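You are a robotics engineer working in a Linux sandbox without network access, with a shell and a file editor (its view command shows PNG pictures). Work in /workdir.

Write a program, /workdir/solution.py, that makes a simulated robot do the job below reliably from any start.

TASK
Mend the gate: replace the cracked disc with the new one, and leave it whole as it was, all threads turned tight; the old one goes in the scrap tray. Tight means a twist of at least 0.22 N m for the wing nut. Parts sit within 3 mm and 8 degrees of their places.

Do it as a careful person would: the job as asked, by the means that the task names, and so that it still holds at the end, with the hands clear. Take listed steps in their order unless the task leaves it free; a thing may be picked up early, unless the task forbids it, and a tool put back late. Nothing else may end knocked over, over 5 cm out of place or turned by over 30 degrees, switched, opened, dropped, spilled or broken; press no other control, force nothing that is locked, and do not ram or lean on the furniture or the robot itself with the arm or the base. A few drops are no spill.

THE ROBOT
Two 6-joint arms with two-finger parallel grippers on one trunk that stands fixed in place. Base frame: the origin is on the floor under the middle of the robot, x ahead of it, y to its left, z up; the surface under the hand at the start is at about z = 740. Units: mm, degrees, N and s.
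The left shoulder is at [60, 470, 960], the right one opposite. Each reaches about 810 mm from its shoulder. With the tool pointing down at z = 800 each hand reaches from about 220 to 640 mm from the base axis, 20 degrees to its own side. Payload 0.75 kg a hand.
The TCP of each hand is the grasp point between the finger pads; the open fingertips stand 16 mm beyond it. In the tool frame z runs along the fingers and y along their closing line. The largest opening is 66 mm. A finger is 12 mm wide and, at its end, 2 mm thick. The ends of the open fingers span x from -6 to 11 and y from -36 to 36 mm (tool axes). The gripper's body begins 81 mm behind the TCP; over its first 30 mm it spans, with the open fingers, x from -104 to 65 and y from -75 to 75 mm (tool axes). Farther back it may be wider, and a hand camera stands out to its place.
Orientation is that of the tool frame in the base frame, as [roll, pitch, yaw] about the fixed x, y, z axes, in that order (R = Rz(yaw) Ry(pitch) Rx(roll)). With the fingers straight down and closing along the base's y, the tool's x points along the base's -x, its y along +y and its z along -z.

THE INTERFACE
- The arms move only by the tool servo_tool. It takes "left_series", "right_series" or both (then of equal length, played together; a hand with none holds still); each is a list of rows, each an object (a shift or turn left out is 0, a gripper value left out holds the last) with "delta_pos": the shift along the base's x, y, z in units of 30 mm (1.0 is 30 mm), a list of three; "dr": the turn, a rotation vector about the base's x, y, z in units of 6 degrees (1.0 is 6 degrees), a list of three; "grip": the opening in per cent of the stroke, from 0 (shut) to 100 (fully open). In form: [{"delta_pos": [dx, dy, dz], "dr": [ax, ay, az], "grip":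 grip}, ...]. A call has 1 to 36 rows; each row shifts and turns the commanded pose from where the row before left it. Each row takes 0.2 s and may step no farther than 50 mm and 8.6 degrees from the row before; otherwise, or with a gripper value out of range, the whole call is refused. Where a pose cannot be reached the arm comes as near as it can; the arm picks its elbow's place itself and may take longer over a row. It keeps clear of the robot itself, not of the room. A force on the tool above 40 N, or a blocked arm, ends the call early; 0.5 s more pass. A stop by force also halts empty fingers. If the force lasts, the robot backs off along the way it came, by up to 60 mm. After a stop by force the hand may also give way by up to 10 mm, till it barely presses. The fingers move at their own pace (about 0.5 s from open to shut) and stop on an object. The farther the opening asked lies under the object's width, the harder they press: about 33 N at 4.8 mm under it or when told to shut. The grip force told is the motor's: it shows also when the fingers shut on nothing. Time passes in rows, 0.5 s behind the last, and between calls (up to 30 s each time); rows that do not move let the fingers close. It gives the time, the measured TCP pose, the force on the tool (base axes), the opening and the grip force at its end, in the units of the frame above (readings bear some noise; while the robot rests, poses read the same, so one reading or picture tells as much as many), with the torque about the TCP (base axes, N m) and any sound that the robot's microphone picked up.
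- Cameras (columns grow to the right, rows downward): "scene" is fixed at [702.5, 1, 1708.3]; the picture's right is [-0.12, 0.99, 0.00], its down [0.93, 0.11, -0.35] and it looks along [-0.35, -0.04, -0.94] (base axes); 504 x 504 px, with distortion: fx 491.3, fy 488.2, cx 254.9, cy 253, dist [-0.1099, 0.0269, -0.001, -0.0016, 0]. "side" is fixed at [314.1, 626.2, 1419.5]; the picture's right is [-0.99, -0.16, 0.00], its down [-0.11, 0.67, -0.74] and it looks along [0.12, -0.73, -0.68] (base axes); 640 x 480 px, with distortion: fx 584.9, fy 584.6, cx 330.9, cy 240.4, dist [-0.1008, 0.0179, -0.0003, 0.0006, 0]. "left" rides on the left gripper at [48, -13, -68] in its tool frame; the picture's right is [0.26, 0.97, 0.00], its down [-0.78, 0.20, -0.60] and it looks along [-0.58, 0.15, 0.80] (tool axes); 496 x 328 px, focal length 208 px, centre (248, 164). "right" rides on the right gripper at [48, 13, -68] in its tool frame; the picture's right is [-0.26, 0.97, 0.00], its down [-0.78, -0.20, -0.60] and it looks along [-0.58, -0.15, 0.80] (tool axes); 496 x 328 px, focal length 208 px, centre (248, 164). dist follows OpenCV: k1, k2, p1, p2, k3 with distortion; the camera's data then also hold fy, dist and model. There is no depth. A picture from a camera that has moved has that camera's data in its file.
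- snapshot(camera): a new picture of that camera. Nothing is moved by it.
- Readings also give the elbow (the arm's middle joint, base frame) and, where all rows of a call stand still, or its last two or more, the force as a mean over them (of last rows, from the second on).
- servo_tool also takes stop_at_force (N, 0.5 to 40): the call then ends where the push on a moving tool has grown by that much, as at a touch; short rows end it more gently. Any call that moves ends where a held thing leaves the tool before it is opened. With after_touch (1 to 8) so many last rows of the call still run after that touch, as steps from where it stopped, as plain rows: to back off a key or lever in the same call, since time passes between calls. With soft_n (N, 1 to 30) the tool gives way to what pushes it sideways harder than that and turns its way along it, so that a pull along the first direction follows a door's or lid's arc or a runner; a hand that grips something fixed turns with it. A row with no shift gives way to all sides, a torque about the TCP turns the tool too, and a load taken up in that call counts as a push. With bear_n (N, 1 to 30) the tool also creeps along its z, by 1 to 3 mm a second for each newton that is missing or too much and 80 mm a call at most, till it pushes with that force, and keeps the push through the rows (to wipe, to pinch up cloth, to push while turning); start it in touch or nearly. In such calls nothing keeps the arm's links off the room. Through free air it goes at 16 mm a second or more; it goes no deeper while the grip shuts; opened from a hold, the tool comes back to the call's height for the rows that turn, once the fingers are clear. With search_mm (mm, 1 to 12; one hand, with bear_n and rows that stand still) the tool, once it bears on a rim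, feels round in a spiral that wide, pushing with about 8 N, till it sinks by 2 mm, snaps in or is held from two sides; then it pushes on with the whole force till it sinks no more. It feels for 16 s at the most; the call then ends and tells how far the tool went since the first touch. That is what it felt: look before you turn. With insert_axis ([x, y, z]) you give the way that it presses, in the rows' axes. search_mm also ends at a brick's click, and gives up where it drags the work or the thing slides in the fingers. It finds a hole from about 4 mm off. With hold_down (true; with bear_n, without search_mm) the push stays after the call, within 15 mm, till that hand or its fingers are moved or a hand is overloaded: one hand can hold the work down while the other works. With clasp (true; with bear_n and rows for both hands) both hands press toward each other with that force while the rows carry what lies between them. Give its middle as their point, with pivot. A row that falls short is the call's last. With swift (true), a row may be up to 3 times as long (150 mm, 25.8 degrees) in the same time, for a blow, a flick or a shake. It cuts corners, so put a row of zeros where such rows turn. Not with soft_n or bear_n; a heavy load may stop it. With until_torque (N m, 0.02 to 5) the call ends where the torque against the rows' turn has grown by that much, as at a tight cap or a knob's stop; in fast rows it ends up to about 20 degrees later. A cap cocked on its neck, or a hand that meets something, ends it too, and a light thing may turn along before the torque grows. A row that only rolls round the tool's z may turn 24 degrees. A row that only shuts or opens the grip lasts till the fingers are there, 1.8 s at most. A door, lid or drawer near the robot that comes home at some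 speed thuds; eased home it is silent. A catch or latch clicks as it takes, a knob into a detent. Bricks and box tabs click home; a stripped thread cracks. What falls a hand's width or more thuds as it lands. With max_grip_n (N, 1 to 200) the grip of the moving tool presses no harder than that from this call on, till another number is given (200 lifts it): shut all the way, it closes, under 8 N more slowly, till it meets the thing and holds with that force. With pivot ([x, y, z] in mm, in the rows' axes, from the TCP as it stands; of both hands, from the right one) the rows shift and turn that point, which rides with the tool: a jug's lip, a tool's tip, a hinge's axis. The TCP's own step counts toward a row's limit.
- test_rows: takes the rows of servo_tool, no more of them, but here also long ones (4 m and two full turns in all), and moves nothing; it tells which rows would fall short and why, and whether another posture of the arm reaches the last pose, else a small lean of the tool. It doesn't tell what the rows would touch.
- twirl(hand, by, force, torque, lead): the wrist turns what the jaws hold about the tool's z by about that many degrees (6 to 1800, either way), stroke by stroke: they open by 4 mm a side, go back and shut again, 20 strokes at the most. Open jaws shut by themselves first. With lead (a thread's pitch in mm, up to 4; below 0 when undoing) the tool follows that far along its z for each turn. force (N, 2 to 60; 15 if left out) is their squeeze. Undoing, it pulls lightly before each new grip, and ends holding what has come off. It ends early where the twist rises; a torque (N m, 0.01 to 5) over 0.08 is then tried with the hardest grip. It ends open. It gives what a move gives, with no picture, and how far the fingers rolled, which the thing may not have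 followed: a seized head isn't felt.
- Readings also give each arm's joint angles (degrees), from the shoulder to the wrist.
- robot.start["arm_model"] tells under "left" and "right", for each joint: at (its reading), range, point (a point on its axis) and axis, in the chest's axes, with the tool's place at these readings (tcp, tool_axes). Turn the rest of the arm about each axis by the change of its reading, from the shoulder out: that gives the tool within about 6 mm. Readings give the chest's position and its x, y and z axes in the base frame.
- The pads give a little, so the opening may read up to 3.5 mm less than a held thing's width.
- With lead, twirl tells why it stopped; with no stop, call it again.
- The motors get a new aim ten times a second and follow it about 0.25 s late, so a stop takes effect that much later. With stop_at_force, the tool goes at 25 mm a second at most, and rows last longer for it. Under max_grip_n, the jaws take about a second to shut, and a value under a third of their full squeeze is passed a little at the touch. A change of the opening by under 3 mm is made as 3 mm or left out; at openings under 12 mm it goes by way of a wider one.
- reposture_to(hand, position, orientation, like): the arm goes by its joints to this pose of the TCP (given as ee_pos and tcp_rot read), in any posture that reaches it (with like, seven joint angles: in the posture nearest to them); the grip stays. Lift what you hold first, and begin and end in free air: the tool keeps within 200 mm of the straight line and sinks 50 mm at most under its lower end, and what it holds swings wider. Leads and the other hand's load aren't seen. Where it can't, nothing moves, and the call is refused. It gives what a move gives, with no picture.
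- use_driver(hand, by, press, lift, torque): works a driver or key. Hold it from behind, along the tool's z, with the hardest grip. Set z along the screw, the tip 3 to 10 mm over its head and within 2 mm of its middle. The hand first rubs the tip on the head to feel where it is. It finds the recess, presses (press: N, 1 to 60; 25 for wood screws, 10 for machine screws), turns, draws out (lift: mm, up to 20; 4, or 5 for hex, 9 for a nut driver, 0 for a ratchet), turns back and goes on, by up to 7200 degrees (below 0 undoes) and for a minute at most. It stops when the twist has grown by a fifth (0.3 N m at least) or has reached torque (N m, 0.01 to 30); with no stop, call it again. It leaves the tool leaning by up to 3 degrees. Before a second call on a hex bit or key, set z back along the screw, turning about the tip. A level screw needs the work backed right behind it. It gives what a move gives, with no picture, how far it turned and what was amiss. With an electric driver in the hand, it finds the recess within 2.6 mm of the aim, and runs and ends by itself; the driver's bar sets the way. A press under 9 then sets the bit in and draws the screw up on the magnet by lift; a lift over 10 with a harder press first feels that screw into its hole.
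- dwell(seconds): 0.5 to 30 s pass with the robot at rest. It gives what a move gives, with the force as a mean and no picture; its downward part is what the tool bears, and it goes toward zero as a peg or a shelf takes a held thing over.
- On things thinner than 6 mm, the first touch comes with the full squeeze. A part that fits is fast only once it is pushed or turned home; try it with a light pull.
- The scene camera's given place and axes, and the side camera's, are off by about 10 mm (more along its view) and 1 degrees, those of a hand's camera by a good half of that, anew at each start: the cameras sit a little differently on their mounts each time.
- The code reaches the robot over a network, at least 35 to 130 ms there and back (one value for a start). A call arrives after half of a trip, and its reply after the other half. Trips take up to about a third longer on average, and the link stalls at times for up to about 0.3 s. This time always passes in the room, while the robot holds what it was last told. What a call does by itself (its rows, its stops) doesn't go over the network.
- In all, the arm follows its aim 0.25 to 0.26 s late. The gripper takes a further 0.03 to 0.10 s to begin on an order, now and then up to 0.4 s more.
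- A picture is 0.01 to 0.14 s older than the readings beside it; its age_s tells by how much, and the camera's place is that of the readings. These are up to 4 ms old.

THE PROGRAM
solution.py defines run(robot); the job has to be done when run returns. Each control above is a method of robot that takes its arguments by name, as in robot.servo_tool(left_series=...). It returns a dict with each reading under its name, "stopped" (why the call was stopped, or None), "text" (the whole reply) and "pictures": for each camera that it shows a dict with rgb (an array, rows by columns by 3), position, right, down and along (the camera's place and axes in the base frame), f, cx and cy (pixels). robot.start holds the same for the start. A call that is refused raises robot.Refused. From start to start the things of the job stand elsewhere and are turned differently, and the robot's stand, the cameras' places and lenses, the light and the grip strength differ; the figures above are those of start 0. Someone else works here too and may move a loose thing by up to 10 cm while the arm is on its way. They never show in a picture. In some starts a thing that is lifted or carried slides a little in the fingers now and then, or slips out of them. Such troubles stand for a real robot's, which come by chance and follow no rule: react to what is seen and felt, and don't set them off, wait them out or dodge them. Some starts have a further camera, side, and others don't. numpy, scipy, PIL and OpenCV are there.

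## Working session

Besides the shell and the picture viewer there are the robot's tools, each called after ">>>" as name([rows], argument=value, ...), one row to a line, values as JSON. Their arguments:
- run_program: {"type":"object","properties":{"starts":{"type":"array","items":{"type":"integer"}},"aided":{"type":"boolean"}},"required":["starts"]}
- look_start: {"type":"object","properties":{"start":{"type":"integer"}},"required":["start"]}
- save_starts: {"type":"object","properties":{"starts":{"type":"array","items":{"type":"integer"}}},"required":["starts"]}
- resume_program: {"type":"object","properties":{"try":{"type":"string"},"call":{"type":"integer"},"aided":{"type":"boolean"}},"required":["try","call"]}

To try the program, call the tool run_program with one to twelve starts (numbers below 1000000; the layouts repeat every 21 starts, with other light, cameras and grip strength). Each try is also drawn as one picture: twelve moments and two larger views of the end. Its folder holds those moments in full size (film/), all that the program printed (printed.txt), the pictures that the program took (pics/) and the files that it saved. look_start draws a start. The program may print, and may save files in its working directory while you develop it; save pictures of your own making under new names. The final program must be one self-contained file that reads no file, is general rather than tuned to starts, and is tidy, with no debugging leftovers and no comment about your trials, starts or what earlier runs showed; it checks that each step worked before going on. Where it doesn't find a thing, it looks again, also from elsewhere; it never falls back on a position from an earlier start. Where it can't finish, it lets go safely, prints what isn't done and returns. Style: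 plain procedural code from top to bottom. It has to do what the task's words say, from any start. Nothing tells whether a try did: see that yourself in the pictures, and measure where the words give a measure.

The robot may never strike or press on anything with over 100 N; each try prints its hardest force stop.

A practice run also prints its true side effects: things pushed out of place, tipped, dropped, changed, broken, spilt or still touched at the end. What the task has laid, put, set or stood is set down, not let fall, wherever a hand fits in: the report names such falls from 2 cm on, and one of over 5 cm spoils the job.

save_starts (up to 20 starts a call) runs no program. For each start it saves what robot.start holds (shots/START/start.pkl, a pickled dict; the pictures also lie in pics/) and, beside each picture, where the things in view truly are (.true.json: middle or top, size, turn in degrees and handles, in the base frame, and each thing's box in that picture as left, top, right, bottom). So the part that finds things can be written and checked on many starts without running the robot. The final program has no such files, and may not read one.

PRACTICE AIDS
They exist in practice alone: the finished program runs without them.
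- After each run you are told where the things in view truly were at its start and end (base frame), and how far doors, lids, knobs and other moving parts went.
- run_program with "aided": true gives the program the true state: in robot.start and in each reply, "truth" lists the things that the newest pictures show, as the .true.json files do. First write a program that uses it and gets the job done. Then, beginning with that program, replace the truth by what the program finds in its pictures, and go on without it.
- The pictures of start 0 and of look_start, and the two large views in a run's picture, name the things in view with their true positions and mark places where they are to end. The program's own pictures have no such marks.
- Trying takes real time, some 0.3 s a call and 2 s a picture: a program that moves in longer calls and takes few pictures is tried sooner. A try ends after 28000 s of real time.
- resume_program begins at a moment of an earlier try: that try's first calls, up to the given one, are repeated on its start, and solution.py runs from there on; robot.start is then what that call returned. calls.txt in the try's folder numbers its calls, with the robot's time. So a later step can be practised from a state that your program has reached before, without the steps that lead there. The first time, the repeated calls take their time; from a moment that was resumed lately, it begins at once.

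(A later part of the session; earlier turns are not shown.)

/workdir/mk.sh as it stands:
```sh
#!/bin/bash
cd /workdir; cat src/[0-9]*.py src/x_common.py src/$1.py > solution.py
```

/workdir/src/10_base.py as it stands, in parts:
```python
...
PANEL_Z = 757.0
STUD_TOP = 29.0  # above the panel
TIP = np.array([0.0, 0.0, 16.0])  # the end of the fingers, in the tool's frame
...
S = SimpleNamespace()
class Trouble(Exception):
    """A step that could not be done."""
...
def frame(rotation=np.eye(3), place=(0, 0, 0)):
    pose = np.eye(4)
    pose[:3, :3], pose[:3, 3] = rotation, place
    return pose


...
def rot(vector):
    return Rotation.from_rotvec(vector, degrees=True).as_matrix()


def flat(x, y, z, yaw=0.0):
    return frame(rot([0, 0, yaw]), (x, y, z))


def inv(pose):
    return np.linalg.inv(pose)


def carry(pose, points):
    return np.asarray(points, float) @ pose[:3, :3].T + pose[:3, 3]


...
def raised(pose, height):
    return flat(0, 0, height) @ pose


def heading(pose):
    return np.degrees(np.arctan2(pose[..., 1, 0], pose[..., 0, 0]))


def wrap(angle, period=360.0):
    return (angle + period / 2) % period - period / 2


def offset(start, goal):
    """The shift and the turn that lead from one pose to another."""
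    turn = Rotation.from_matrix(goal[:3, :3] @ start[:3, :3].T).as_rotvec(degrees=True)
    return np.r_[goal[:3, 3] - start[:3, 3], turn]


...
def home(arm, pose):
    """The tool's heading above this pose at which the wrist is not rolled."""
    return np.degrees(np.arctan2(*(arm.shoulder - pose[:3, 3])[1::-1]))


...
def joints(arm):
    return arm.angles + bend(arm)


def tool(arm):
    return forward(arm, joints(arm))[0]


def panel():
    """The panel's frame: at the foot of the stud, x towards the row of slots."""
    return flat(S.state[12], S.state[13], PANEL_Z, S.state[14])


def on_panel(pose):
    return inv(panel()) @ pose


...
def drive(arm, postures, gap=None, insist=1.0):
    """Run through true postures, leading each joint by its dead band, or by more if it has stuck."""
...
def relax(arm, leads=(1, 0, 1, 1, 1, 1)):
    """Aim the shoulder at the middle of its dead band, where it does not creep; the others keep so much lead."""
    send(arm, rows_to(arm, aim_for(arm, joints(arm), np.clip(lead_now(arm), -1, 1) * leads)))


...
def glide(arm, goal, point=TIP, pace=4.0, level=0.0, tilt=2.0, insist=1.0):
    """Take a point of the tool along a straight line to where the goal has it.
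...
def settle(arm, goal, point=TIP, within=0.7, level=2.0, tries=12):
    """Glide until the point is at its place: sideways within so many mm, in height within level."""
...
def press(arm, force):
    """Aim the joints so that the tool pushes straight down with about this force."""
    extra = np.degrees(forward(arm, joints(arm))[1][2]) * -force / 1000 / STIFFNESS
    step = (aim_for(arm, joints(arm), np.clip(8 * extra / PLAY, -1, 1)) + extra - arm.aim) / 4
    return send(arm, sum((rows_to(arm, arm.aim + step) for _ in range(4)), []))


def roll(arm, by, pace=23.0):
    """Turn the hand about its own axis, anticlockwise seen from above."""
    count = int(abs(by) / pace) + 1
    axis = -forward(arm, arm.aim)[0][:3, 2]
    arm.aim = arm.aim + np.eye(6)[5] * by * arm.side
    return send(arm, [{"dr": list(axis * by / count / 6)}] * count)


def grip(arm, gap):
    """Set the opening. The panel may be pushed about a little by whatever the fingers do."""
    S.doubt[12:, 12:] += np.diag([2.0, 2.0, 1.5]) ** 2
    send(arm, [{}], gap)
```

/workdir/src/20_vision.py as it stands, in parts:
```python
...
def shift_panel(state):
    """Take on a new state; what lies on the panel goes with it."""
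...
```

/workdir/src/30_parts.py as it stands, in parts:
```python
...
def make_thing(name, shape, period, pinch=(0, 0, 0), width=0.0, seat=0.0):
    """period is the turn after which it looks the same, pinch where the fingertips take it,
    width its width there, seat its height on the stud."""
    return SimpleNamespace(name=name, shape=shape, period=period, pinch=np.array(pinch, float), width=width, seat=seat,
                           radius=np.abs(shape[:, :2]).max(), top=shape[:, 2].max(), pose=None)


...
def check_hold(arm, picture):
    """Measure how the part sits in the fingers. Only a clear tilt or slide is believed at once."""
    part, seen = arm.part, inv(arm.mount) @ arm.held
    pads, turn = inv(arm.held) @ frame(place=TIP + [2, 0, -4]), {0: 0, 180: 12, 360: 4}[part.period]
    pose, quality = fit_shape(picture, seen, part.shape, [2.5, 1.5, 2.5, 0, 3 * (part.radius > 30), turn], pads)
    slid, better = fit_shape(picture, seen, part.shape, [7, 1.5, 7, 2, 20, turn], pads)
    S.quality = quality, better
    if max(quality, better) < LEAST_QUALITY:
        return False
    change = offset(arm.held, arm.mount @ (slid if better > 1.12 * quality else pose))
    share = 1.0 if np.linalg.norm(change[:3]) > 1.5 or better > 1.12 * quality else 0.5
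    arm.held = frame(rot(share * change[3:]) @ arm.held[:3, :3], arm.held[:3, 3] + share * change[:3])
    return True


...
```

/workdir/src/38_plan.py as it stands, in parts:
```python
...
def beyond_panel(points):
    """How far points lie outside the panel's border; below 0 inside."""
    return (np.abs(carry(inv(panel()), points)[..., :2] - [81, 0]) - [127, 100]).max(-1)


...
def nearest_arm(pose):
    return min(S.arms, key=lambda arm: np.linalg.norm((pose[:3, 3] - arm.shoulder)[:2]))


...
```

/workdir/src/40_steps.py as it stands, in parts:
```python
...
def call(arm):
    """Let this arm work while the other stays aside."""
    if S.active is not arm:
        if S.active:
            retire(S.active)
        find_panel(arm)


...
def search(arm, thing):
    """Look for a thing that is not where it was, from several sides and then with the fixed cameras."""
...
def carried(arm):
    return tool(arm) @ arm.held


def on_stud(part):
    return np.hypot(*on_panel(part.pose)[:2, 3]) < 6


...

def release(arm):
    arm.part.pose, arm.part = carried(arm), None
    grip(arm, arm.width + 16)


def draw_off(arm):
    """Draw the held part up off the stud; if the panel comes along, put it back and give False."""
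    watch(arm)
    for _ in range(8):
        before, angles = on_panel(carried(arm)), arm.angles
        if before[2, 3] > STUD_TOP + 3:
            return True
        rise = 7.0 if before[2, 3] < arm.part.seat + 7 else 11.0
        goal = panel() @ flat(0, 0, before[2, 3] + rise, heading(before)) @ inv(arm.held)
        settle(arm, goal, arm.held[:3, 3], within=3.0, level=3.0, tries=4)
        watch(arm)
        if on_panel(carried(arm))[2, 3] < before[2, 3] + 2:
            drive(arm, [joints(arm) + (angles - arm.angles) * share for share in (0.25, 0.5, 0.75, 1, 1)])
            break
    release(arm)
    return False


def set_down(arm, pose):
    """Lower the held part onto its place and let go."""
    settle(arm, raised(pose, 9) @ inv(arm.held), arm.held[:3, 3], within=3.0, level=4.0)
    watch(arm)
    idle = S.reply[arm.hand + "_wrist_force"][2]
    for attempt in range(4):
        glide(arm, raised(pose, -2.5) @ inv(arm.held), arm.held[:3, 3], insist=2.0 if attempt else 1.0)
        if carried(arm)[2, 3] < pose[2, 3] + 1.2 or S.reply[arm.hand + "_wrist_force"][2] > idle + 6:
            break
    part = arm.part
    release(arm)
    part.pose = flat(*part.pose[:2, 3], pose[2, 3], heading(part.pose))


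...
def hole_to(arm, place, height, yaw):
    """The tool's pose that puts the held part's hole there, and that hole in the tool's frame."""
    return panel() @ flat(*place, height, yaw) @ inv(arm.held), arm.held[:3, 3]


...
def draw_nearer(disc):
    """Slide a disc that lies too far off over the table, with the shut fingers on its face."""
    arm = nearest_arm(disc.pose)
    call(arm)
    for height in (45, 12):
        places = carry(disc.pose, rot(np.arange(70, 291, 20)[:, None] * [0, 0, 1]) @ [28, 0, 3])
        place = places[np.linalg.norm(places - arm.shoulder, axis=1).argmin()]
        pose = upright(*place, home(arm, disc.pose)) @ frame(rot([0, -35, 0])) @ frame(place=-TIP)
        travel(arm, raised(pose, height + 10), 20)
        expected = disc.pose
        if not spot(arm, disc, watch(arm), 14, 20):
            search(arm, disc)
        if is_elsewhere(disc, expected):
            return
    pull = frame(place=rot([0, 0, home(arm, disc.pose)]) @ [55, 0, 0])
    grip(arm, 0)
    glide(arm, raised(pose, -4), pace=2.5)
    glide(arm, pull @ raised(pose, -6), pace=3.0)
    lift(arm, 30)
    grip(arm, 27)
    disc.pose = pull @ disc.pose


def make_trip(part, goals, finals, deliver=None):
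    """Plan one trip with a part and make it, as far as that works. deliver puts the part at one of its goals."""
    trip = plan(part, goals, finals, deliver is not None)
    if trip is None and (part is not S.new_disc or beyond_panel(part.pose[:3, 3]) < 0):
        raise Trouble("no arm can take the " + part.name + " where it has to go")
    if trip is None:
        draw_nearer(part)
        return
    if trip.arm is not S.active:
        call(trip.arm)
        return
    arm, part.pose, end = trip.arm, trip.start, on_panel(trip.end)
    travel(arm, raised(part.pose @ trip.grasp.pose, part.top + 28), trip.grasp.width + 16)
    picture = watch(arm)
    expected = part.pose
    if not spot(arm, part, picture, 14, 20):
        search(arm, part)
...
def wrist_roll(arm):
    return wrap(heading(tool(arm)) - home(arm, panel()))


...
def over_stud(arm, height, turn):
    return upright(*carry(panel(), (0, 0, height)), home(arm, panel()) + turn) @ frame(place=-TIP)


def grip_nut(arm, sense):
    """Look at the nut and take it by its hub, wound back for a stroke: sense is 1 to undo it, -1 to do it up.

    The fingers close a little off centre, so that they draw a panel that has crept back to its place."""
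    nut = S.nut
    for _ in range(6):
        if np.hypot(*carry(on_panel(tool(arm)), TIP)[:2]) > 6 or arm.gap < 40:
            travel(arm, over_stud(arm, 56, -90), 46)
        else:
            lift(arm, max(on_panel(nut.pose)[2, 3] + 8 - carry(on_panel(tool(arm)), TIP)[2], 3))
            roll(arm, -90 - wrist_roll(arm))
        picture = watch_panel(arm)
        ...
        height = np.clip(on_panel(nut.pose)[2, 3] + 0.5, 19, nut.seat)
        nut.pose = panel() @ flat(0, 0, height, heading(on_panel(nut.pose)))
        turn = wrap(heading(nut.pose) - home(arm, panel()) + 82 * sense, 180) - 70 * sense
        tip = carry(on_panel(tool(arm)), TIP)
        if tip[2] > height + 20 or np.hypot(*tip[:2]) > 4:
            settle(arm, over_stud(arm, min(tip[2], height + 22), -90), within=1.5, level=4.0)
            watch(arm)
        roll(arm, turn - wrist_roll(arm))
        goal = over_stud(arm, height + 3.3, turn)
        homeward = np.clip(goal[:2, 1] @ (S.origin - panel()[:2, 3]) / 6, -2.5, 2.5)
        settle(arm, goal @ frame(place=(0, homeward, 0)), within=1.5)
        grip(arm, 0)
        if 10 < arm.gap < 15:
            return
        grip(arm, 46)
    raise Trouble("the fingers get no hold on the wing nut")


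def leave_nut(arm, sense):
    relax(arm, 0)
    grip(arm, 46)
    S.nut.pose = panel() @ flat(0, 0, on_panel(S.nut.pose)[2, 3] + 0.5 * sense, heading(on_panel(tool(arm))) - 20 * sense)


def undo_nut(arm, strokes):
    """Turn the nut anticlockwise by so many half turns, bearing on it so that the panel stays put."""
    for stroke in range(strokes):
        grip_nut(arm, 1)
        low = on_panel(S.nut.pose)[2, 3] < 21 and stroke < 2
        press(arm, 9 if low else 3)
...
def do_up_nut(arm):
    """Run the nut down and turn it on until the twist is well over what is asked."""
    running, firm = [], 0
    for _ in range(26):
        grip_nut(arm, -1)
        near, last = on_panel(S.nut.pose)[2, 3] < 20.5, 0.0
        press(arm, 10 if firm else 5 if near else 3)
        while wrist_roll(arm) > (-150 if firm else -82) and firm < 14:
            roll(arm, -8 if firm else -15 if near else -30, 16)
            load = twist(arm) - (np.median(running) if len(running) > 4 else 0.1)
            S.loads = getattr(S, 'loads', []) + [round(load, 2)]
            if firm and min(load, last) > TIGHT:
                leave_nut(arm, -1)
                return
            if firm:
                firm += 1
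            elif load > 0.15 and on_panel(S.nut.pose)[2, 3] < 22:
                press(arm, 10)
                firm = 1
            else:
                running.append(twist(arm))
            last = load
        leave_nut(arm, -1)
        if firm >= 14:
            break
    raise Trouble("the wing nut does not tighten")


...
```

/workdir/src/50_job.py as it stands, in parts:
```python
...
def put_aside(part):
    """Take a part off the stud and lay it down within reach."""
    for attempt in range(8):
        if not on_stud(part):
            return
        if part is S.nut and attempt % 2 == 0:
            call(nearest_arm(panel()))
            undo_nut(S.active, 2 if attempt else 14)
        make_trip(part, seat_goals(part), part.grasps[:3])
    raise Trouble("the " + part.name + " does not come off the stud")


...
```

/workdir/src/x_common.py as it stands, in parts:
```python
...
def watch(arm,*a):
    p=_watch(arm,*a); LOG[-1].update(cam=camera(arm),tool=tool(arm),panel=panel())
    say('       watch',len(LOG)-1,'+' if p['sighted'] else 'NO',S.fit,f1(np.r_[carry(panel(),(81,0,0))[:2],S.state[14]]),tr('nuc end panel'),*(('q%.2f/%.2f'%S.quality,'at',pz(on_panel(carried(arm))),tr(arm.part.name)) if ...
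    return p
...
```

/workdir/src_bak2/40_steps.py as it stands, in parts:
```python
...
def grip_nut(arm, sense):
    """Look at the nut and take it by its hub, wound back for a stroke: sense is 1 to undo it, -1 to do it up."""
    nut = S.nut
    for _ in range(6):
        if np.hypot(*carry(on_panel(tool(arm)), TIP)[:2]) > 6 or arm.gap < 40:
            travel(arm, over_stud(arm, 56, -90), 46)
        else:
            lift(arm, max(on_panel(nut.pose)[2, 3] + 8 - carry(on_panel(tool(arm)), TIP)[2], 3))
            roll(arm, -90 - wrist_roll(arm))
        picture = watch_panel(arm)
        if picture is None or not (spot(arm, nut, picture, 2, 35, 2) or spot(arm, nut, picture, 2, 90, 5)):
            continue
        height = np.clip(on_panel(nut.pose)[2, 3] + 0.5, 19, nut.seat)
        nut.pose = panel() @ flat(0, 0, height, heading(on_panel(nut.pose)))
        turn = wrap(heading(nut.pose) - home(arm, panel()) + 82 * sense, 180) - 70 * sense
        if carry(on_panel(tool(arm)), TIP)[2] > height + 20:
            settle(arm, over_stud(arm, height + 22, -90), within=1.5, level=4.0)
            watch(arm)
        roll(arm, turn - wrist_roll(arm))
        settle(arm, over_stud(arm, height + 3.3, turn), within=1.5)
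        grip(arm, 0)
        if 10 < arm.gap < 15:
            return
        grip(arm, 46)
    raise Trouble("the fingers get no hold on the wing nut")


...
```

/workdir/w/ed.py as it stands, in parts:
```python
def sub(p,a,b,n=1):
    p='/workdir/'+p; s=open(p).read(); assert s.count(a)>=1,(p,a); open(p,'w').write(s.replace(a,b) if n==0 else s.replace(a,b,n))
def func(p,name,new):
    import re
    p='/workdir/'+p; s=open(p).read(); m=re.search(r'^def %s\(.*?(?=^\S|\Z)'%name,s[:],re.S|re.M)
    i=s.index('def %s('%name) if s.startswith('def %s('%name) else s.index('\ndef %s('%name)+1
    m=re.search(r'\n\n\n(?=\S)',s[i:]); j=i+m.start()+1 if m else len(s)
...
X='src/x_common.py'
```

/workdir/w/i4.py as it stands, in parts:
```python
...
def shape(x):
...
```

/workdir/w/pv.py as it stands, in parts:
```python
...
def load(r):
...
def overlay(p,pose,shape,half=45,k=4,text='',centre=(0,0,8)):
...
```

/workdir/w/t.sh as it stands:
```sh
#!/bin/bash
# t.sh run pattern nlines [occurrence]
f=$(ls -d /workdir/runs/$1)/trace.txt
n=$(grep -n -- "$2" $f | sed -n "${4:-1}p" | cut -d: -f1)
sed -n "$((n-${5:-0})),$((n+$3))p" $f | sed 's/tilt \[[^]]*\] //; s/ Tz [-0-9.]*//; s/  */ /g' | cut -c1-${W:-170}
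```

```bash
cd /workdir/w; python h2.py 029_start17 029_start38 027_start38 027_start28 027_start39; cd ..; grep -E "watch.* \+ |== (do_up|undo|make_trip)" runs/029_start17/trace.txt | sed 's/.*TW/TW/; s/ t0.*//; s/ 740//' | tr '\n' ' ' | cut -c1-2500; echo; W=190 w/t.sh 029_start38 "draw_off False" 45 1 | tail -33; cd w; cat > i9.py <<'E'
from pv import *
L=load(sys.argv[1]); ims=[]
for n in eval(sys.argv[2]):
    l=L[n]; sh={'wing nut':nut_shape,'spacer':spacer_shape}.get(l['part'],disc_shape)()
    ims.append(overlay(l['pic'],inv(l['mount'])@l['held'],sh,half=70,k=3,text=str(n)))
cv2.imwrite('m.png',np.hstack(ims)[...,::-1])
E
python i9.py 029_start38 "[21,22]"
```

```text
029_start17 undo R510 aim [ 0.54 -0.18] grip [-0.08 -0.07 -0.5 ] press [-0.08  0.02 -0.21] roll [-0.82  0.82 -0.23] leave [-0.26 -0.    0.36] panel [-0.65  0.05] [1.53 0.36]
029_start17 doup R510 aim [1.89 0.26] grip [ 0.28 -0.25  0.32] press [-0.33 -0.09 -0.42] roll [-3.27  0.43 -1.04] leave [-0.73  0.14 -0.3 ] panel [-1.6  -0.01] [1.47 0.63]
029_start38 undo R557 aim [0.3  0.02] grip [ 0.01  0.04 -0.24] press [-0.15 -0.01 -0.31] roll [-0.57  0.14 -0.18] leave [0.18 0.33 0.23] panel [-0.5  0.1] [1.03 0.39]
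029_start38 doup R557 aim [ 0.82 -0.4 ] grip [-0.2   0.06 -0.47] press [ 0.03 -0.02 -0.35] roll [-1.23  0.68 -0.81] leave [0.02 0.03 0.31] panel [-0.51 -0.11] [1.1  0.78]
027_start38 undo R537 aim [ 0.38 -0.04] grip [-0.27  0.04 -1.02] press [ 0.02 -0.01 -0.21] roll [-0.39  0.52 -0.16] leave [ 0.11 -0.09  0.5 ] panel [-0.32  0.13] [0.78 0.34]
027_start38 doup R537 aim [0.86 0.04] grip [ 0.1  -0.06  0.05] press [-0.19 -0.02 -0.38] roll [-1.5   0.11 -0.95] leave [-0.03  0.1   0.22] panel [-0.68 -0.08] [1.66 0.5 ]
027_start28 undo R592 aim [ 0.54 -0.6 ] grip [ 0.33 -0.   -0.24] press [-0.35 -0.2  -0.36] roll [-1.26  1.39 -0.51] leave [0.11 0.17 0.75] panel [-1.03 -0.06] [1.18 0.26]
027_start28 doup R592 aim [1.58 0.52] grip [-0.29 -0.06  0.09] press [-0.3  -0.   -0.37] roll [-0.18 -0.77 -1.25] leave [2.58 1.35 5.39] panel [2.91 1.74] [2.53 0.64]
027_start39 undo R532 aim [ 0.51 -0.3 ] grip [-0.09  0.13 -0.16] press [ 0.01  0.01 -0.3 ] roll [-0.46 -0.31 -0.21] leave [0.25 0.27 0.24] panel [-0.19  0.14] [0.84 0.35]
027_start39 doup R532 aim [ 1.32 -0.44] grip [-0.05  0.11 -0.18] press [-0.03  0.1  -0.06] roll [-2.19  0.43 -1.28] leave [-0.65 -0.18 -0.68] panel [-1.23 -0.03] [1.8  0.38]
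TW 429 -39 y-70 TW 429 -39 y-70 == undo_nut left TW 429 -39 y-70 TW 429 -39 y-70 TW 429 -39 y-70 TW 429 -37 y-70 TW 428 -37 y-70 TW 428 -35 y-70 TW 428 -34 y-69 TW 427 -33 y-69 TW 427 -33 y-69 TW 427 -32 y-69 TW 428 -33 y-69 TW 428 -34 y-69 TW 428 -33 y-69 TW 427 -32 y-69 TW 428 -34 y-69 == make_trip wing nut TW 427 -32 y-68 TW 427 -32 y-68 TW 427 -32 y-68 TW 427 -31 y-68 == make_trip spacer TW 427 -31 y-68 TW 427 -31 y-68 TW 427 -31 y-68 TW 427 -31 y-68 TW 427 -31 y-68 TW 427 -31 y-68 TW 427 -31 y-68 TW 426 -30 y-68 TW 426 -30 y-68 TW 426 -30 y-68 == make_trip cracked disc TW 426 -30 y-68 TW 426 -30 y-68 == make_trip cracked disc TW 426 -30 y-68 TW 426 -30 y-68 TW 426 -30 y-68 TW 426 -30 y-68 TW 426 -30 y-68 TW 426 -30 y-68 TW 427 -30 y-69 TW 427 -30 y-69 == make_trip new disc TW 427 -30 y-69 TW 427 -30 y-69 == make_trip new disc == make_trip new disc == make_trip new disc TW 427 -30 y-69 TW 427 -30 y-69 == make_trip new disc TW 427 -30 y-69 TW 427 -30 y-69 TW 427 -30 y-69 TW 427 -29 y-69 TW 427 -29 y-69 TW 427 -29 y-69 TW 427 -29 y-69 TW 425 -27 y-69 TW 424 -24 y-69 TW 422 -21 y-68 TW 422 -21 y-68 == make_trip spacer TW 422 -21 y-68 TW 422 -21 y-68 TW 422 -21 y-68 TW 422 -21 y-68 TW 421 -20 y-68 TW 421 -20 y-68 TW 420 -19 y-68 TW 420 -18 y-68 TW 420 -18 y-68 == make_trip wing nut TW 420 -18 y-68 TW 420 -18 y-68 TW 420 -18 y-68 TW 420 -18 y-68 TW 420 -18 y-68 TW 420 -18 y-68 TW 420 -18 y-68 TW 420 -18 y-68 TW 419 -16 y-68 TW 419 -16 y-68 == do_up_nut left TW 419 -16 y-68 TW 419 -16 y-68 TW 417 -15 y-68 TW 416 -16 y-68 TW 415 -14 y-68 TW 413 -12 y-68 TW 412 -11 y-68 TW 411 -10 y-68 TW 412 -10 y-68 TW 410 -9 y-68 TW 410 -8 y-69 TW 407 -5 y-69 TW 406 -5 y-70 TW 406 -5 y-70 TW 401 -2 y-72 

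 243 #196 settle l [1.4 4.7 26.1] yaw -99 gap 29.8 Fz -1.4 
 watch 26 NO (5, 39, 43) [422.9 -34.8 -69.5] TW 427 -34 740 y-69 t0
 spot wing nut q1.09 [0.4 3.1 23.2 81.9 6.3] T 0 1 25 y-99 t0
 245 #198 grip l [0.2 4.7 27.6] yaw -99 gap 13.0 Fz 1.1 
== draw_off left
 watch 27 NO (5, 31, 34) [422.9 -34.8 -69.5] TW 427 -33 740 y-69 t0 q1.04/1.14 at [-0.5 3.1 24.0 81.8 6.3] T -0 0 26 y-99 t0
 247 #200 settle l [0.9 3.2 34.4] yaw -99 gap 12.8 Fz -2.7 part [0.2 1.3 30.9 81.8 0.5]
 watch 28 NO (5, 30, 34) [422.9 -34.8 -69.5] TW 425 -34 739 y-69 t3 q0.95/1.03 at [0.2 1.0 31.6 81.7 0.5] T 0 2 33 y-99 t3
 249 #202 settle l [0.6 2.6 41.4] yaw -99 gap 12.8 Fz -3.0 part [-0.1 0.4 38.5 81.7 1.1]
 watch 29 NO (5, 30, 34) [422.9 -34.8 -69.5] TW 425 -33 741 y-69 t4 q1.05/1.07 at [-0.0 0.1 39.0 81.7 1.1] T 1 2 39 y-99 t4
 254 #205 travel l [-7.6 68.8 25.9] yaw -157 gap 12.8 Fz -2.3 part [-9.9 68.1 23.5 23.5 0.7]
 watch 30 NO (5, 5, 55) [422.9 -34.8 -69.5] TW 456 -5 740 y-91 t0 q1.10/1.11 at [-10.3 67.9 23.9 25.0 0.7] T -0 1 25 y-132 t0
== set_down left
 281 #224 settle! l [-5.2 73.6 25.5] yaw -159 gap 12.6 Fz 2.8 part [-7.9 72.8 23.5 23.3 1.5]
 watch 31 NO (5, 7, 66) [422.9 -34.8 -69.5] TW 460 -5 740 y-92 t0 q1.13/1.02 at [-8.1 72.8 23.8 26.3 1.6] T -0 0 25 y-128 t0
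 285 #227 glide l [-4.1 73.6 22.4] yaw -162 gap 12.2 Fz -1.6 part [-7.0 72.9 20.8 23.3 2.0]
 288 #229 glide l [-4.3 73.8 22.3] yaw -161 gap 12.2 Fz -0.5 part [-7.2 73.1 20.6 23.6 2.0]
 292 #231 glide l [-4.2 74.0 22.0] yaw -161 gap 12.2 Fz -0.8 part [-7.1 73.3 20.3 23.4 2.0]
 295 #233 glide l [-3.9 74.2 22.1] yaw -162 gap 12.2 Fz -0.3 part [-6.8 73.6 20.4 23.3 2.1]
 296 #234 grip l [-3.4 74.5 21.3] yaw -162 gap 30.0 Fz 0.3 
 299 #236 lift l [-1.4 75.7 50.8] yaw -161 gap 30.0 Fz -0.1 
 watch 32 NO (5, 8, 92) [422.9 -34.8 -69.5] TW 460 -5 740 y-92 t0
 spot wing nut q0.53 FAIL [-6.8 73.6 0.0 23.3 0.0] T -0 0 25 y-118 t0
== search left wing nut
 303 #239 travel l [-18.3 79.8 70.4] yaw 145 gap 30.0 Fz -0.8 
 watch 33 + (45, 189, 197) [455.9 -6.3 -92.5] TW 460 -5 740 y-92 t0
 scan wing nut q1.21 [-0.3 0.1 24.8 62.2 0.0] T -0 0 25 y-118 t0
== undo_nut left
 320 #242 travel l [3.0 2.5 56.9] yaw 138 gap 46.2 Fz 0.3 
 watch 34 + (0, 176, 180) [456.2 -6.6 -92.4] TW 460 -5 740 y-92 t0
 spot wing nut q1.36 [-0.0 -0.1 24.6 61.9 0.0] T -0 0 25 y-118 t0
 321 #244 settle l [1.1 0.9 50.5] yaw 138 gap 46.2 Fz 0.7 
 watch 35 + (0, 173, 176) [456.1 -6.5 -92.4] TW 460 -5 740 y-92 t0
```

View /workdir/w/m.png

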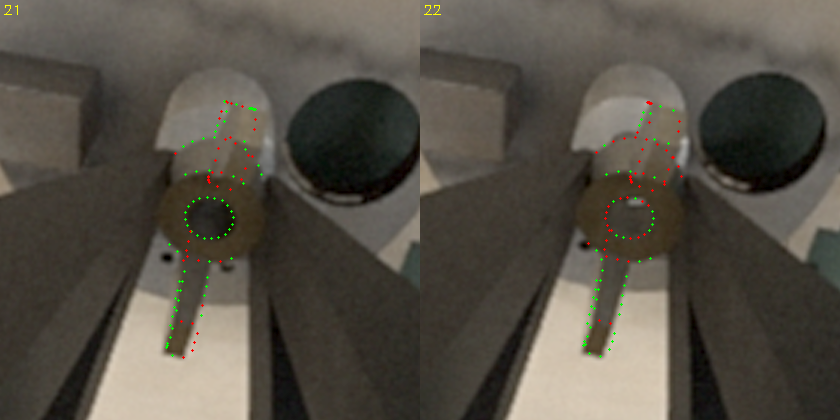

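```bash
cd /workdir; W=150 w/t.sh 029_start38 "== draw_nearer" 24 1 2 | grep -v watch; for r in runs/02[5679]*; do awk '/== draw_off/{f=1;next} /==|travel/{f=0} f&&/watch/{gsub(/[(),]/,""); printf "%s%s ",($3=="+"?"":"NO"),$5} END{print ""}' $r/trace.txt; done | cut -c1-110
```

```text
== make_trip new disc
 plan None
== draw_nearer new disc
 480 #368 travel r [390.3 -50.9 124.3] yaw -114 gap 26.9 Fz 0.5 
 482 #369 swing_to r [553.8 -106.6 225.7] yaw -88 gap 26.9 Fz 1.7 
== find_panel left
 484 #370 swing_to l [34.7 -40.3 149.8] yaw -138 gap 33.8 Fz -2.7 
 488 #373 travel l [29.5 -14.6 79.7] yaw 153 gap 29.8 Fz -1.5 
 495 #376 travel l [-133.5 170.8 37.6] yaw -113 gap 19.7 Fz -0.4 
 spot new disc q1.67 [-130.9 197.5 -15.9 34.3 0.3] T -130 197 -17 y34 t0
== make_trip new disc
 plan left way 0 lean 43 cost 31.3 [-130.9 197.5 -15.9 34.3 0.3] -> [-13.4 50.8 0.0 4.3 0.0] False
 504 #379 travel l [-107.9 211.9 37.1] yaw 34 gap 26.9 Fz -0.6 
 spot new disc q1.75 [-128.1 198.5 -14.7 34.5 0.3] T -130 197 -17 y34 t0
== take left new disc 
 509 #383 settle l [-105.8 213.3 11.2] yaw 34 gap 26.9 Fz -0.7 
 spot new disc q1.63 [-127.9 198.3 -15.5 34.4 1.5] T -130 197 -17 y34 t0
 515 #389 settle l [-106.1 213.0 -6.7] yaw 34 gap 26.9 Fz -1.0 
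 spot new disc q1.61 [-128.0 198.4 -15.7 34.6 1.6] T -130 197 -17 y34 t0
 517 #391 grip l [-106.0 213.9 -7.8] yaw 34 gap 10.7 Fz 1.2 
 525 #395 travel l [13.3 51.7 43.7] yaw 5 gap 10.7 Fz -0.7 part [-13.4 49.8 35.3 3.8 0.4]
NO28 NO28 NO35 91 97 103 103 108 NO36 63 82 84 87 
NO29 NO28 NO31 97 104 115 117 122 45 52 56 70 74 80 
91 90 84 92 96 100 98 103 105 NO41 51 52 56 61 
44 48 58 113 117 122 124 128 NO21 42 82 90 93 
NO26 NO27 NO28 84 93 108 112 113 NO19 49 66 78 85 90 
112 116 120 116 122 129 134 142 61 66 76 86 90 
92 103 91 101 99 107 NO40 49 55 60 62 
NO33 NO34 112 119 127 138 69 85 98 101 110 
NO40 45 47 112 114 116 121 124 NO31 50 59 78 87 
NO30 NO31 NO32 119 118 122 126 133 56 56 66 78 81 
97 104 107 108 114 115 119 120 127 44 44 50 57 61 70 
120 128 118 121 125 133 62 71 82 87 93 
NO29 NO31 NO31 98 106 110 115 120 123 50 58 64 77 81 85 
127 130 130 113 116 118 126 60 62 68 76 86 
NO32 NO29 NO31 90 101 119 125 131 53 56 60 68 74 77 
109 112 114 108 116 123 127 129 56 56 62 75 80 
101 108 112 117 122 120 126 NO34 46 52 59 64 
125 132 125 120 120 118 122 125 62 65 70 83 91 94 
138 134 119 120 125 127 58 62 65 76 80 82 
45 57 110 116 121 124 49 52 56 65 66 
NO34 NO39 42 111 116 118 118 122 54 60 62 68 75 81 
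42 44 55 114 118 121 125 128 52 77 92 95 101 
NO38 NO41 46 115 122 127 132 NO27 42 48 83 88 91 
124 123 132 107 110 113 121 126 63 78 87 91 101 
NO28 NO30 NO34 95 106 121 122 NO29 49 71 76 80 
54 64 81 117 117 123 125 126 51 78 83 86 86 
NO27 NO28 NO27 102 111 116 122 126 67 84 90 95 
NO33 NO37 47 117 117 119 124 127 NO30 42 62 82 87 92 
NO28 NO29 NO31 NO30 NO30 52 64 77 98 102 119 122 NO37 44 48 54 55 
```

```bash
cd /workdir/w; cat > j1.py <<'E'
import re,glob,numpy as np
R={}
for r in sorted(glob.glob('/workdir/runs/02[4-9]*/trace.txt')):
    part=None; prev=None
    for l in open(r):
        m=re.match(r'== make_trip (.*)',l)
        if m: part=m[1].split()[-1]
        m=re.search(r'part \[(.*)\]',l)
        if m: prev=np.array(m[1].split(),float)
        m=re.search(r'watch (\d+) (\S+).* q(\S+)/(\S+) at \[(.*)\] T (\S+) (\S+) (\S+) y(\S+) t(\S+)',l)
        if m:
            q,b=float(m[3]),float(m[4]); est=np.array(m[5].split(),float); T=np.array([float(m[k]) for k in range(6,11)])
            R.setdefault(part,[]).append((q,b))
            if b>1.12*q: print(r.split('/')[-2],m[1],m[2],part,q,b,'prev',prev,'est',est,'T',T)
for k,v in R.items(): v=np.array(v); print(k,len(v),np.quantile(v[:,0],[0,.02,.1,.5]),np.quantile(v[:,1]-v[:,0],[.5,.9,.99]))
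E
python j1.py | cut -c1-190
```

```text
024_start11 99 + nut 0.89 1.22 prev [-2.6  1.2 27.  29.9  2.9] est [-1.5  0.8 27.5 36.1  4.9] T [-3.  0. 27. 36.  5.]
024_start11 100 + nut 0.95 1.23 prev [-2.7  0.7 26.6 30.3  1.1] est [-1.9  1.  27.  34.4  5.9] T [-4.  1. 27. 34.  5.]
024_start12 83 + nut 0.94 1.09 prev [ 2.   0.6 41.4 29.9  0.1] est [ 2.  -1.9 40.6 27.9  3.4] T [ 2. -1. 42. 28.  4.]
024_start14 22 + nut 0.92 1.12 prev [ -0.3  -0.5  34.2 -64.5   0.2] est [  0.2  -1.4  33.3 -63.9   2.4] T [ -2.  -0.  36. -63.   0.]
024_start15 47 + disc 1.37 1.64 prev [-0.5  0.  33.   1.6  0.1] est [ 1.2  0.1 29.7  1.5  7.1] T [-0. -0. 24.  1.  7.]
024_start18 45 + disc 1.06 1.55 prev [-1.4  1.2 10.1  0.3  0.7] est [0.3 0.6 4.4 0.9 5. ] T [-0.  0.  0.  1.  6.]
024_start18 58 + disc 0.5 1.41 prev [ 0.4  0.9 41.6  0.2  0.2] est [ 3.1  0.  30.6  0.7 17.6] T [-0. -1. 17.  0. 19.]
024_start19 61 + disc 0.86 1.22 prev [ 1.  -0.1 41.9  0.   0.2] est [ 2.9  0.9 35.6 -1.5 11.4] T [ 1.  0. 26. -1. 12.]
024_start7 63 + disc 1.28 1.46 prev [ 0.3 -0.5 32.6  0.1  0.1] est [ 0.1 -0.9 32.5 -0.2  1.2] T [-0. -2. 31. -1.  1.]
025_start22 70 + disc 1.16 1.32 prev [-0.3 -0.9 26.1 -0.2  2.6] est [-0.5 -0.7 26.3 -0.6  2.1] T [-1. -0. 25. -1.  2.]
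025_start23 88 + nut 0.67 0.76 prev [-0.4 -0.3 32.3 38.   1.4] est [-0.9 -0.6 32.3 50.   1.6] T [-2. -1. 34. 57.  2.]
026_start25 39 + spacer 0.88 1.08 prev [-27.4  79.1  15.3  -0.2   0.5] est [-27.1  79.4  11.   -0.1   2.6] T [-27.  79.  11.  24.   3.]
026_start30 68 + disc 1.22 1.67 prev [-0.5  2.5 25.6 -0.2  3.5] est [-1.3  2.1 29.4 -0.3  9.3] T [ 0.  2. 21. -1.  9.]
027_start27 65 + disc 1.0 1.38 prev [-0.6 -0.3 22.4 -0.2  0.9] est [-0.3 -0.3 24.1  0.1  7.1] T [-0. -1. 19.  0.  6.]
027_start30 61 + disc 1.39 1.65 prev [ 0.6  0.8 39.9 -0.1  0.5] est [ 1.   1.5 39.6 -0.5  2.4] T [ 0.  1. 37. -1.  2.]
027_start33 59 + disc 1.11 1.25 prev [-0.2 -1.4 38.7 -0.2  0.2] est [ 1.2 -1.4 36.4  1.   5. ] T [ 1. -2. 32.  0.  5.]
027_start33 61 + disc 1.08 1.37 prev [ 0.3 -1.1 25.7  0.1  1.3] est [-1.1 -1.6 28.8 -0.   5.6] T [-0. -2. 24. -1.  5.]
027_start34 67 + disc 0.94 1.52 prev [ 0.4 -0.1 21.7 -0.5  0.5] est [-0.5 -0.2 27.  -0.2 10. ] T [ 1. -0. 20. -1.  9.]
027_start36 63 + disc 1.14 1.52 prev [ 57.5 -59.8  24.4 167.    0.4] est [ 56.7 -59.4  21.9 167.2   5.9] T [ 58. -60.  18. 167.   7.]
027_start38 60 + disc 1.28 1.52 prev [ 89.3  14.4  17.7 -23.1   0.2] est [ 89.5  12.6  16.  -25.7   3.1] T [ 89.  13.  13. -25.   3.]
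029_start17 70 + disc 1.18 1.37 prev [ 0.2 -0.1 26.   0.1  1.9] est [-0.5 -0.1 28.5  0.2  6.6] T [ 0. -1. 24.  0.  6.]
029_start17 88 + nut 0.97 1.09 prev [-3.  -0.6 40.3 37.8  0.6] est [-2.2  2.1 38.6 36.1  5. ] T [  -4.   -0.   40. -143.    2.]
029_start38 22 NO nut 0.74 0.93 prev [ 0.6 -0.5 30.2 83.4  0.8] est [ 0.1  3.8 25.  83.4  6.5] T [ -2.  -1.  31. -99.   1.]
029_start38 43 + nut 0.85 1.01 prev [  0.7   0.6  31.7 -65.4   0.2] est [  2.1  -0.5  29.2 -66.    2.2] T [  1.   1.  33. -65.   0.]
nut 386 [0.67  0.767 0.9   1.07 ] [0.02   0.07   0.1645]
spacer 517 [0.66 0.79 0.91 1.12] [0.02 0.05 0.08]
disc 621 [0.5   1.088 1.28  1.48 ] [0.01  0.06  0.346]
```

```bash
cd /workdir/w; python - <<'E'
from ed import *
sub(P,'''    change = offset(arm.held, arm.mount @ (slid if better > 1.12 * quality else pose))
    share = 1.0 if np.linalg.norm(change[:3]) > 1.5 or better > 1.12 * quality else 0.5
''','''    clear = better > max(1.12 * quality, min(quality + 0.3, 1.0))
    change = offset(arm.held, arm.mount @ (slid if clear else pose))
    share = 1.0 if clear or np.linalg.norm(change[:3]) > 1.5 else 0.5
''')
func(T,'release','''def release(arm, height):
    """Let go of the held part, which comes to rest at this height."""
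    pose = carried(arm)
    arm.part.pose, arm.part = flat(*pose[:2, 3], height, heading(pose)), None
    grip(arm, arm.width + 16)
''')
func(T,'draw_off','''def draw_off(arm):
    """Draw the held part up off the stud; if the panel comes along, put it back and give False.

    The nut may still hang in its thread, so it is only drawn off with the panel in view."""
    part = arm.part
    watch(arm)
    for _ in range(8):
        before, angles, height = on_panel(carried(arm)), arm.angles, tool(arm)[2, 3]
        if before[2, 3] > STUD_TOP + 3:
            return True
        rise = 7.0 if before[2, 3] < part.seat + 7 else 11.0
        settle(arm, *hole_to(arm, (0, 0), before[2, 3] + rise, heading(before)), within=3.0, level=3.0, tries=4)
        if not watch(arm)["sighted"] and part is S.nut or tool(arm)[2, 3] < height + 2:
            drive(arm, [joints(arm) + (angles - arm.angles) * share for share in (0.25, 0.5, 0.75, 1, 1)])
            break
    release(arm, PANEL_Z + part.seat)
    part.pose[:2, 3], part.bound = panel()[:2, 3], True
    return False
''')
sub(T,'''    part = arm.part
    release(arm)
    part.pose = flat(*part.pose[:2, 3], pose[2, 3], heading(part.pose))
''','''    release(arm, pose[2, 3])
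''')
sub(T,'''            release(arm)
            part.pose = panel() @ flat(0, 0, part.seat, heading(on_panel(part.pose)))
''','''            release(arm, PANEL_Z + part.seat)
            part.pose[:2, 3] = panel()[:2, 3]
''')
sub(T,'''wound back for a stroke: sense is 1 to undo it, -1 to do it up.

    The fingers close a little off centre, so that they draw a panel that has crept back to its place."""''','''wound back for a stroke: sense is 1 to undo it, -1 to do it up."""''')
sub(T,'''        goal = over_stud(arm, height + 3.3, turn)
        homeward = np.clip(goal[:2, 1] @ (S.origin - panel()[:2, 3]) / 6, -2.5, 2.5)
        settle(arm, goal @ frame(place=(0, homeward, 0)), within=1.5)
''','''        settle(arm, over_stud(arm, height + 3.3, turn), within=1.5)
''')
func(T,'leave_nut','''def leave_nut(arm, sense):
    """Let go of the nut after a stroke; a panel that has crept is first drawn back to its place by it."""
    relax(arm, 0)
    height, start, creep = on_panel(S.nut.pose)[2, 3] + 0.5 * sense, tool(arm), panel()[:2, 3] - S.origin
    if np.linalg.norm(creep) > 9 and height < 23.5:
        settle(arm, flat(*-creep, 0) @ start, within=3.0, level=3.0, tries=3)
        relax(arm, 0)
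        shift_panel(S.state + np.r_[np.zeros(12), (carry(tool(arm), TIP) - carry(start, TIP))[:2], 0])
    grip(arm, 46)
    S.nut.pose = panel() @ flat(0, 0, height, heading(on_panel(tool(arm))) - 20 * sense)
''')
func(T,'undo_nut','''def undo_nut(arm):
    """Turn the nut anticlockwise out of its thread, bearing on it so that the panel stays put.

    The last half turn leaves its wings along the panel."""
    strokes = 2 + round(2 * max(S.nut.seat - on_panel(S.nut.pose)[2, 3], 0))
    for stroke in range(strokes):
        grip_nut(arm, 1)
        low = on_panel(S.nut.pose)[2, 3] < 21 and stroke < 2
        press(arm, 9 if low else 3)
        if low:
            roll(arm, 60, 8)
        along = min(wrap(heading(panel()) - home(arm, panel()) - 110, 180) + 110, 155)
        roll(arm, (90 if stroke < strokes - 1 else along) - wrist_roll(arm))
        leave_nut(arm, 1)
    S.nut.bound = False
''')
sub(T,'''    running, firm = [], 0
''','''    running, firm, S.nut.bound = [], 0, True
''')
sub(J,'''    for attempt in range(8):
        if not on_stud(part):
            return
        if part is S.nut and attempt % 2 == 0:
            call(nearest_arm(panel()))
            undo_nut(S.active, 2 if attempt else 14)''','''    for _ in range(8):
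        if not on_stud(part):
            return
        if part is S.nut and part.bound:
            call(nearest_arm(panel()))
            undo_nut(S.active)''')
sub(P,"top=shape[:, 2].max(), pose=None)","top=shape[:, 2].max(), pose=None, bound=True)")
sub(T,'''    if trip is None and (part is not S.new_disc or beyond_panel(part.pose[:3, 3]) < 0):
        raise Trouble("no arm can take the " + part.name + " where it has to go")
    if trip is None:
        draw_nearer(part)
        return
''','''    if part is S.new_disc and beyond_panel(part.pose[:3, 3]) > 0 and (trip is None or trip.cost > 18):
        draw_nearer(part)
        return
    if trip is None:
        raise Trouble("no arm can take the " + part.name + " where it has to go")
''')
sub(T,'''frame(rot([0, -35, 0])) @ frame(place=-TIP)''','''frame(rot([0, -35, 0])) @ frame(place=-TIP - [8, 0, 0])''')
sub(T,'''raised(pose, -4), pace=2.5)
    glide(arm, pull @ raised(pose, -6), pace=3.0)''','''raised(pose, -7), pace=2.5)
    glide(arm, pull @ raised(pose, -9), pace=3.0)''')
E
cd ..; ./mk.sh x12
```

```text
(no output)
```

>>> run_program(starts=[17,38,59,28,39,32], aided=true)

```text
start 17: the program ran to its end; ended at 765 s after 668 calls; force stops 0; side effects: none; picture: runs/030_start17/film.png
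truly, at the start (base frame, mm): nuc end panel middle [429.0, -39.0, 763.0], turned -70.0 degrees; new disc middle [671.0, 187.0, 749.0], turned -59.0 degrees; spacer middle [401.0, 37.0, 768.0], turned -70.0 degrees; wing nut middle [401.0, 37.0, 786.0], turned -70.0 degrees; cracked disc middle [401.0, 37.0, 766.0], turned -70.0 degrees; scrap top [425.0, -295.0, 744.0], turned -90.0 degrees; scrap tray middle [425.0, -295.0, 755.0], turned -90.0 degrees
truly, at the end (base frame, mm): nuc end panel middle [423.0, -38.0, 763.0], turned -74.0 degrees; new disc middle [401.0, 39.0, 766.0], turned -75.0 degrees; spacer middle [401.0, 40.0, 768.0], turned -71.0 degrees; wing nut middle [401.0, 40.0, 786.0], turned -75.0 degrees; cracked disc middle [423.0, -294.0, 753.0], turned -62.0 degrees; scrap top [425.0, -295.0, 744.0], turned -90.0 degrees; honey section middle [320.0, -665.0, 794.0], turned -88.0 degrees; honey section middle [408.0, -669.0, 794.0], turned -91.0 degrees; honey section middle [496.0, -665.0, 794.0], turned -89.0 degrees; scrap tray middle [425.0, -295.0, 755.0], turned -90.0 degrees; honey section middle [584.0, -669.0, 794.0], turned -92.0 degrees
The gate is mended.
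make_trip=11 survey=1 find_panel=3 line_up=3 [2.0 3.0 3.3 4.4 5.4]

start 38: the program ran to its end; ended at 849 s after 720 calls; force stops 0; side effects: none; picture: runs/030_start38/film.png
truly, at the start (base frame, mm): nuc end panel middle [429.0, -39.0, 763.0], turned -70.0 degrees; new disc middle [671.0, 187.0, 749.0], turned -59.0 degrees; spacer middle [401.0, 37.0, 768.0], turned -70.0 degrees; wing nut middle [401.0, 37.0, 786.0], turned -70.0 degrees; cracked disc middle [401.0, 37.0, 766.0], turned -70.0 degrees; scrap top [425.0, -295.0, 744.0], turned -90.0 degrees; scrap tray middle [425.0, -295.0, 755.0], turned -90.0 degrees
truly, at the end (base frame, mm): nuc end panel middle [425.0, -32.0, 763.0], turned -72.0 degrees; new disc middle [400.0, 45.0, 766.0], turned -72.0 degrees; spacer middle [400.0, 45.0, 768.0], turned -69.0 degrees; wing nut middle [400.0, 45.0, 786.0], turned -83.0 degrees; cracked disc middle [424.0, -295.0, 753.0], turned -61.0 degrees; scrap top [425.0, -295.0, 744.0], turned -90.0 degrees; honey section middle [320.0, -665.0, 794.0], turned -88.0 degrees; honey section middle [408.0, -669.0, 794.0], turned -91.0 degrees; honey section middle [496.0, -665.0, 794.0], turned -89.0 degrees; scrap tray middle [425.0, -295.0, 755.0], turned -90.0 degrees; honey section middle [584.0, -669.0, 794.0], turned -92.0 degrees
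The gate is mended.
make_trip=11 survey=1 find_panel=3 line_up=3 [2.7 3.4 2.7 3.7 5.3]

start 59: the program ran to its end; ended at 648 s after 458 calls; force stops 0; side effects: none; picture: runs/030_start59/film.png
truly, at the start (base frame, mm): nuc end panel middle [429.0, -39.0, 763.0], turned -70.0 degrees; new disc middle [671.0, 187.0, 749.0], turned -59.0 degrees; spacer middle [401.0, 37.0, 768.0], turned -70.0 degrees; wing nut middle [401.0, 37.0, 786.0], turned -70.0 degrees; cracked disc middle [401.0, 37.0, 766.0], turned -70.0 degrees; scrap top [425.0, -295.0, 744.0], turned -90.0 degrees; scrap tray middle [425.0, -295.0, 755.0], turned -90.0 degrees; entrance gate leaflet middle [763.0, -164.0, 873.0], turned -105.0 degrees
truly, at the end (base frame, mm): nuc end panel middle [429.0, -31.0, 763.0], turned -68.0 degrees; new disc middle [337.0, 21.0, 766.0], turned -119.0 degrees; spacer middle [398.0, 128.0, 748.0], turned -50.0 degrees; wing nut middle [456.0, 86.0, 767.0], turned -67.0 degrees; cracked disc middle [425.0, -296.0, 753.0], turned -62.0 degrees; scrap top [425.0, -295.0, 744.0], turned -90.0 degrees; honey section middle [320.0, -665.0, 794.0], turned -88.0 degrees; honey section middle [408.0, -669.0, 794.0], turned -91.0 degrees; honey section middle [496.0, -665.0, 794.0], turned -89.0 degrees; scrap tray middle [425.0, -295.0, 755.0], turned -90.0 degrees; honey section middle [584.0, -669.0, 794.0], turned -92.0 degrees
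Stopped: the new disc does not get onto the stud
Not done: the gate is not closed and tight; the new disc is not fitted
make_trip=18 search=6 FAIL=6 survey=1 find_panel=3 []

start 28: the program ran to its end; ended at 721 s after 626 calls; force stops 0; side effects: none; picture: runs/030_start28/film.png
truly, at the start (base frame, mm): nuc end panel middle [454.0, -112.0, 763.0], turned -89.0 degrees; new disc middle [504.0, 154.0, 749.0], turned 70.0 degrees; spacer middle [454.0, -31.0, 768.0], turned -89.0 degrees; wing nut middle [454.0, -31.0, 786.0], turned -89.0 degrees; cracked disc middle [454.0, -31.0, 766.0], turned -89.0 degrees; scrap top [475.0, -345.0, 744.0], turned -90.0 degrees; scrap tray middle [475.0, -345.0, 755.0], turned -90.0 degrees
truly, at the end (base frame, mm): nuc end panel middle [451.0, -121.0, 763.0], turned -90.0 degrees; new disc middle [451.0, -40.0, 766.0], turned -90.0 degrees; spacer middle [451.0, -40.0, 768.0], turned -68.0 degrees; wing nut middle [450.0, -40.0, 786.0], turned -89.0 degrees; cracked disc middle [474.0, -346.0, 753.0], turned -75.0 degrees; scrap top [475.0, -345.0, 744.0], turned -90.0 degrees; honey section middle [370.0, -715.0, 794.0], turned -88.0 degrees; scrap tray middle [475.0, -345.0, 755.0], turned -90.0 degrees; honey section middle [458.0, -719.0, 794.0], turned -91.0 degrees; honey section middle [546.0, -715.0, 794.0], turned -89.0 degrees; honey section middle [634.0, -719.0, 794.0], turned -92.0 degrees
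The gate is mended.
make_trip=10 search=1 FAIL=1 survey=1 find_panel=3 line_up=3 [1.9 2.8 3.1 3.4 3.4]

start 39: the program ran to its end; ended at 672 s after 612 calls; force stops 0; side effects: none; picture: runs/030_start39/film.png
truly, at the start (base frame, mm): nuc end panel middle [409.0, -24.0, 763.0], turned -95.0 degrees; new disc middle [411.0, 173.0, 749.0], turned -98.0 degrees; spacer middle [415.0, 57.0, 768.0], turned -95.0 degrees; wing nut middle [415.0, 57.0, 786.0], turned -95.0 degrees; cracked disc middle [415.0, 57.0, 766.0], turned -95.0 degrees; scrap top [425.0, -245.0, 744.0], turned -90.0 degrees; scrap tray middle [425.0, -245.0, 755.0], turned -90.0 degrees
truly, at the end (base frame, mm): nuc end panel middle [406.0, -25.0, 763.0], turned -95.0 degrees; new disc middle [414.0, 56.0, 766.0], turned -96.0 degrees; spacer middle [414.0, 55.0, 768.0], turned -96.0 degrees; wing nut middle [414.0, 56.0, 786.0], turned -95.0 degrees; cracked disc middle [424.0, -247.0, 753.0], turned -59.0 degrees; scrap top [425.0, -245.0, 744.0], turned -90.0 degrees; honey section middle [320.0, -615.0, 794.0], turned -88.0 degrees; honey section middle [408.0, -619.0, 794.0], turned -91.0 degrees; honey section middle [496.0, -615.0, 794.0], turned -89.0 degrees; honey section middle [584.0, -619.0, 794.0], turned -92.0 degrees; scrap tray middle [425.0, -245.0, 755.0], turned -90.0 degrees
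The gate is mended.
make_trip=8 survey=1 find_panel=3 line_up=4 [0.6 2.4 3.1 3.7 4.5]

start 32: the program ran to its end; ended at 584 s after 421 calls; force stops 0; side effects: none; picture: runs/030_start32/film.png
truly, at the start (base frame, mm): nuc end panel middle [372.0, -118.0, 763.0], turned -95.0 degrees; new disc middle [571.0, 71.0, 749.0], turned 44.0 degrees; spacer middle [379.0, -37.0, 768.0], turned -95.0 degrees; wing nut middle [379.0, -37.0, 786.0], turned -95.0 degrees; cracked disc middle [379.0, -37.0, 766.0], turned -95.0 degrees; scrap top [425.0, -345.0, 744.0], turned -90.0 degrees; scrap tray middle [425.0, -345.0, 755.0], turned -90.0 degrees
truly, at the end (base frame, mm): nuc end panel middle [369.0, -123.0, 763.0], turned -95.0 degrees; new disc middle [376.0, -41.0, 766.0], turned -95.0 degrees; spacer middle [376.0, -43.0, 768.0], turned -118.0 degrees; wing nut middle [375.0, -10.0, 758.0], turned -61.0 degrees; cracked disc middle [424.0, -345.0, 753.0], turned -74.0 degrees; scrap top [425.0, -345.0, 744.0], turned -90.0 degrees; scrap tray middle [425.0, -345.0, 755.0], turned -90.0 degrees; honey section middle [320.0, -715.0, 794.0], turned -88.0 degrees; honey section middle [408.0, -719.0, 794.0], turned -91.0 degrees; honey section middle [496.0, -715.0, 794.0], turned -89.0 degrees; honey section middle [584.0, -719.0, 794.0], turned -92.0 degrees
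Stopped: the wing nut is not to be found
Not done: the gate is not closed and tight
make_trip=9 search=1 FAIL=1 survey=1 find_panel=3 line_up=3 []
```

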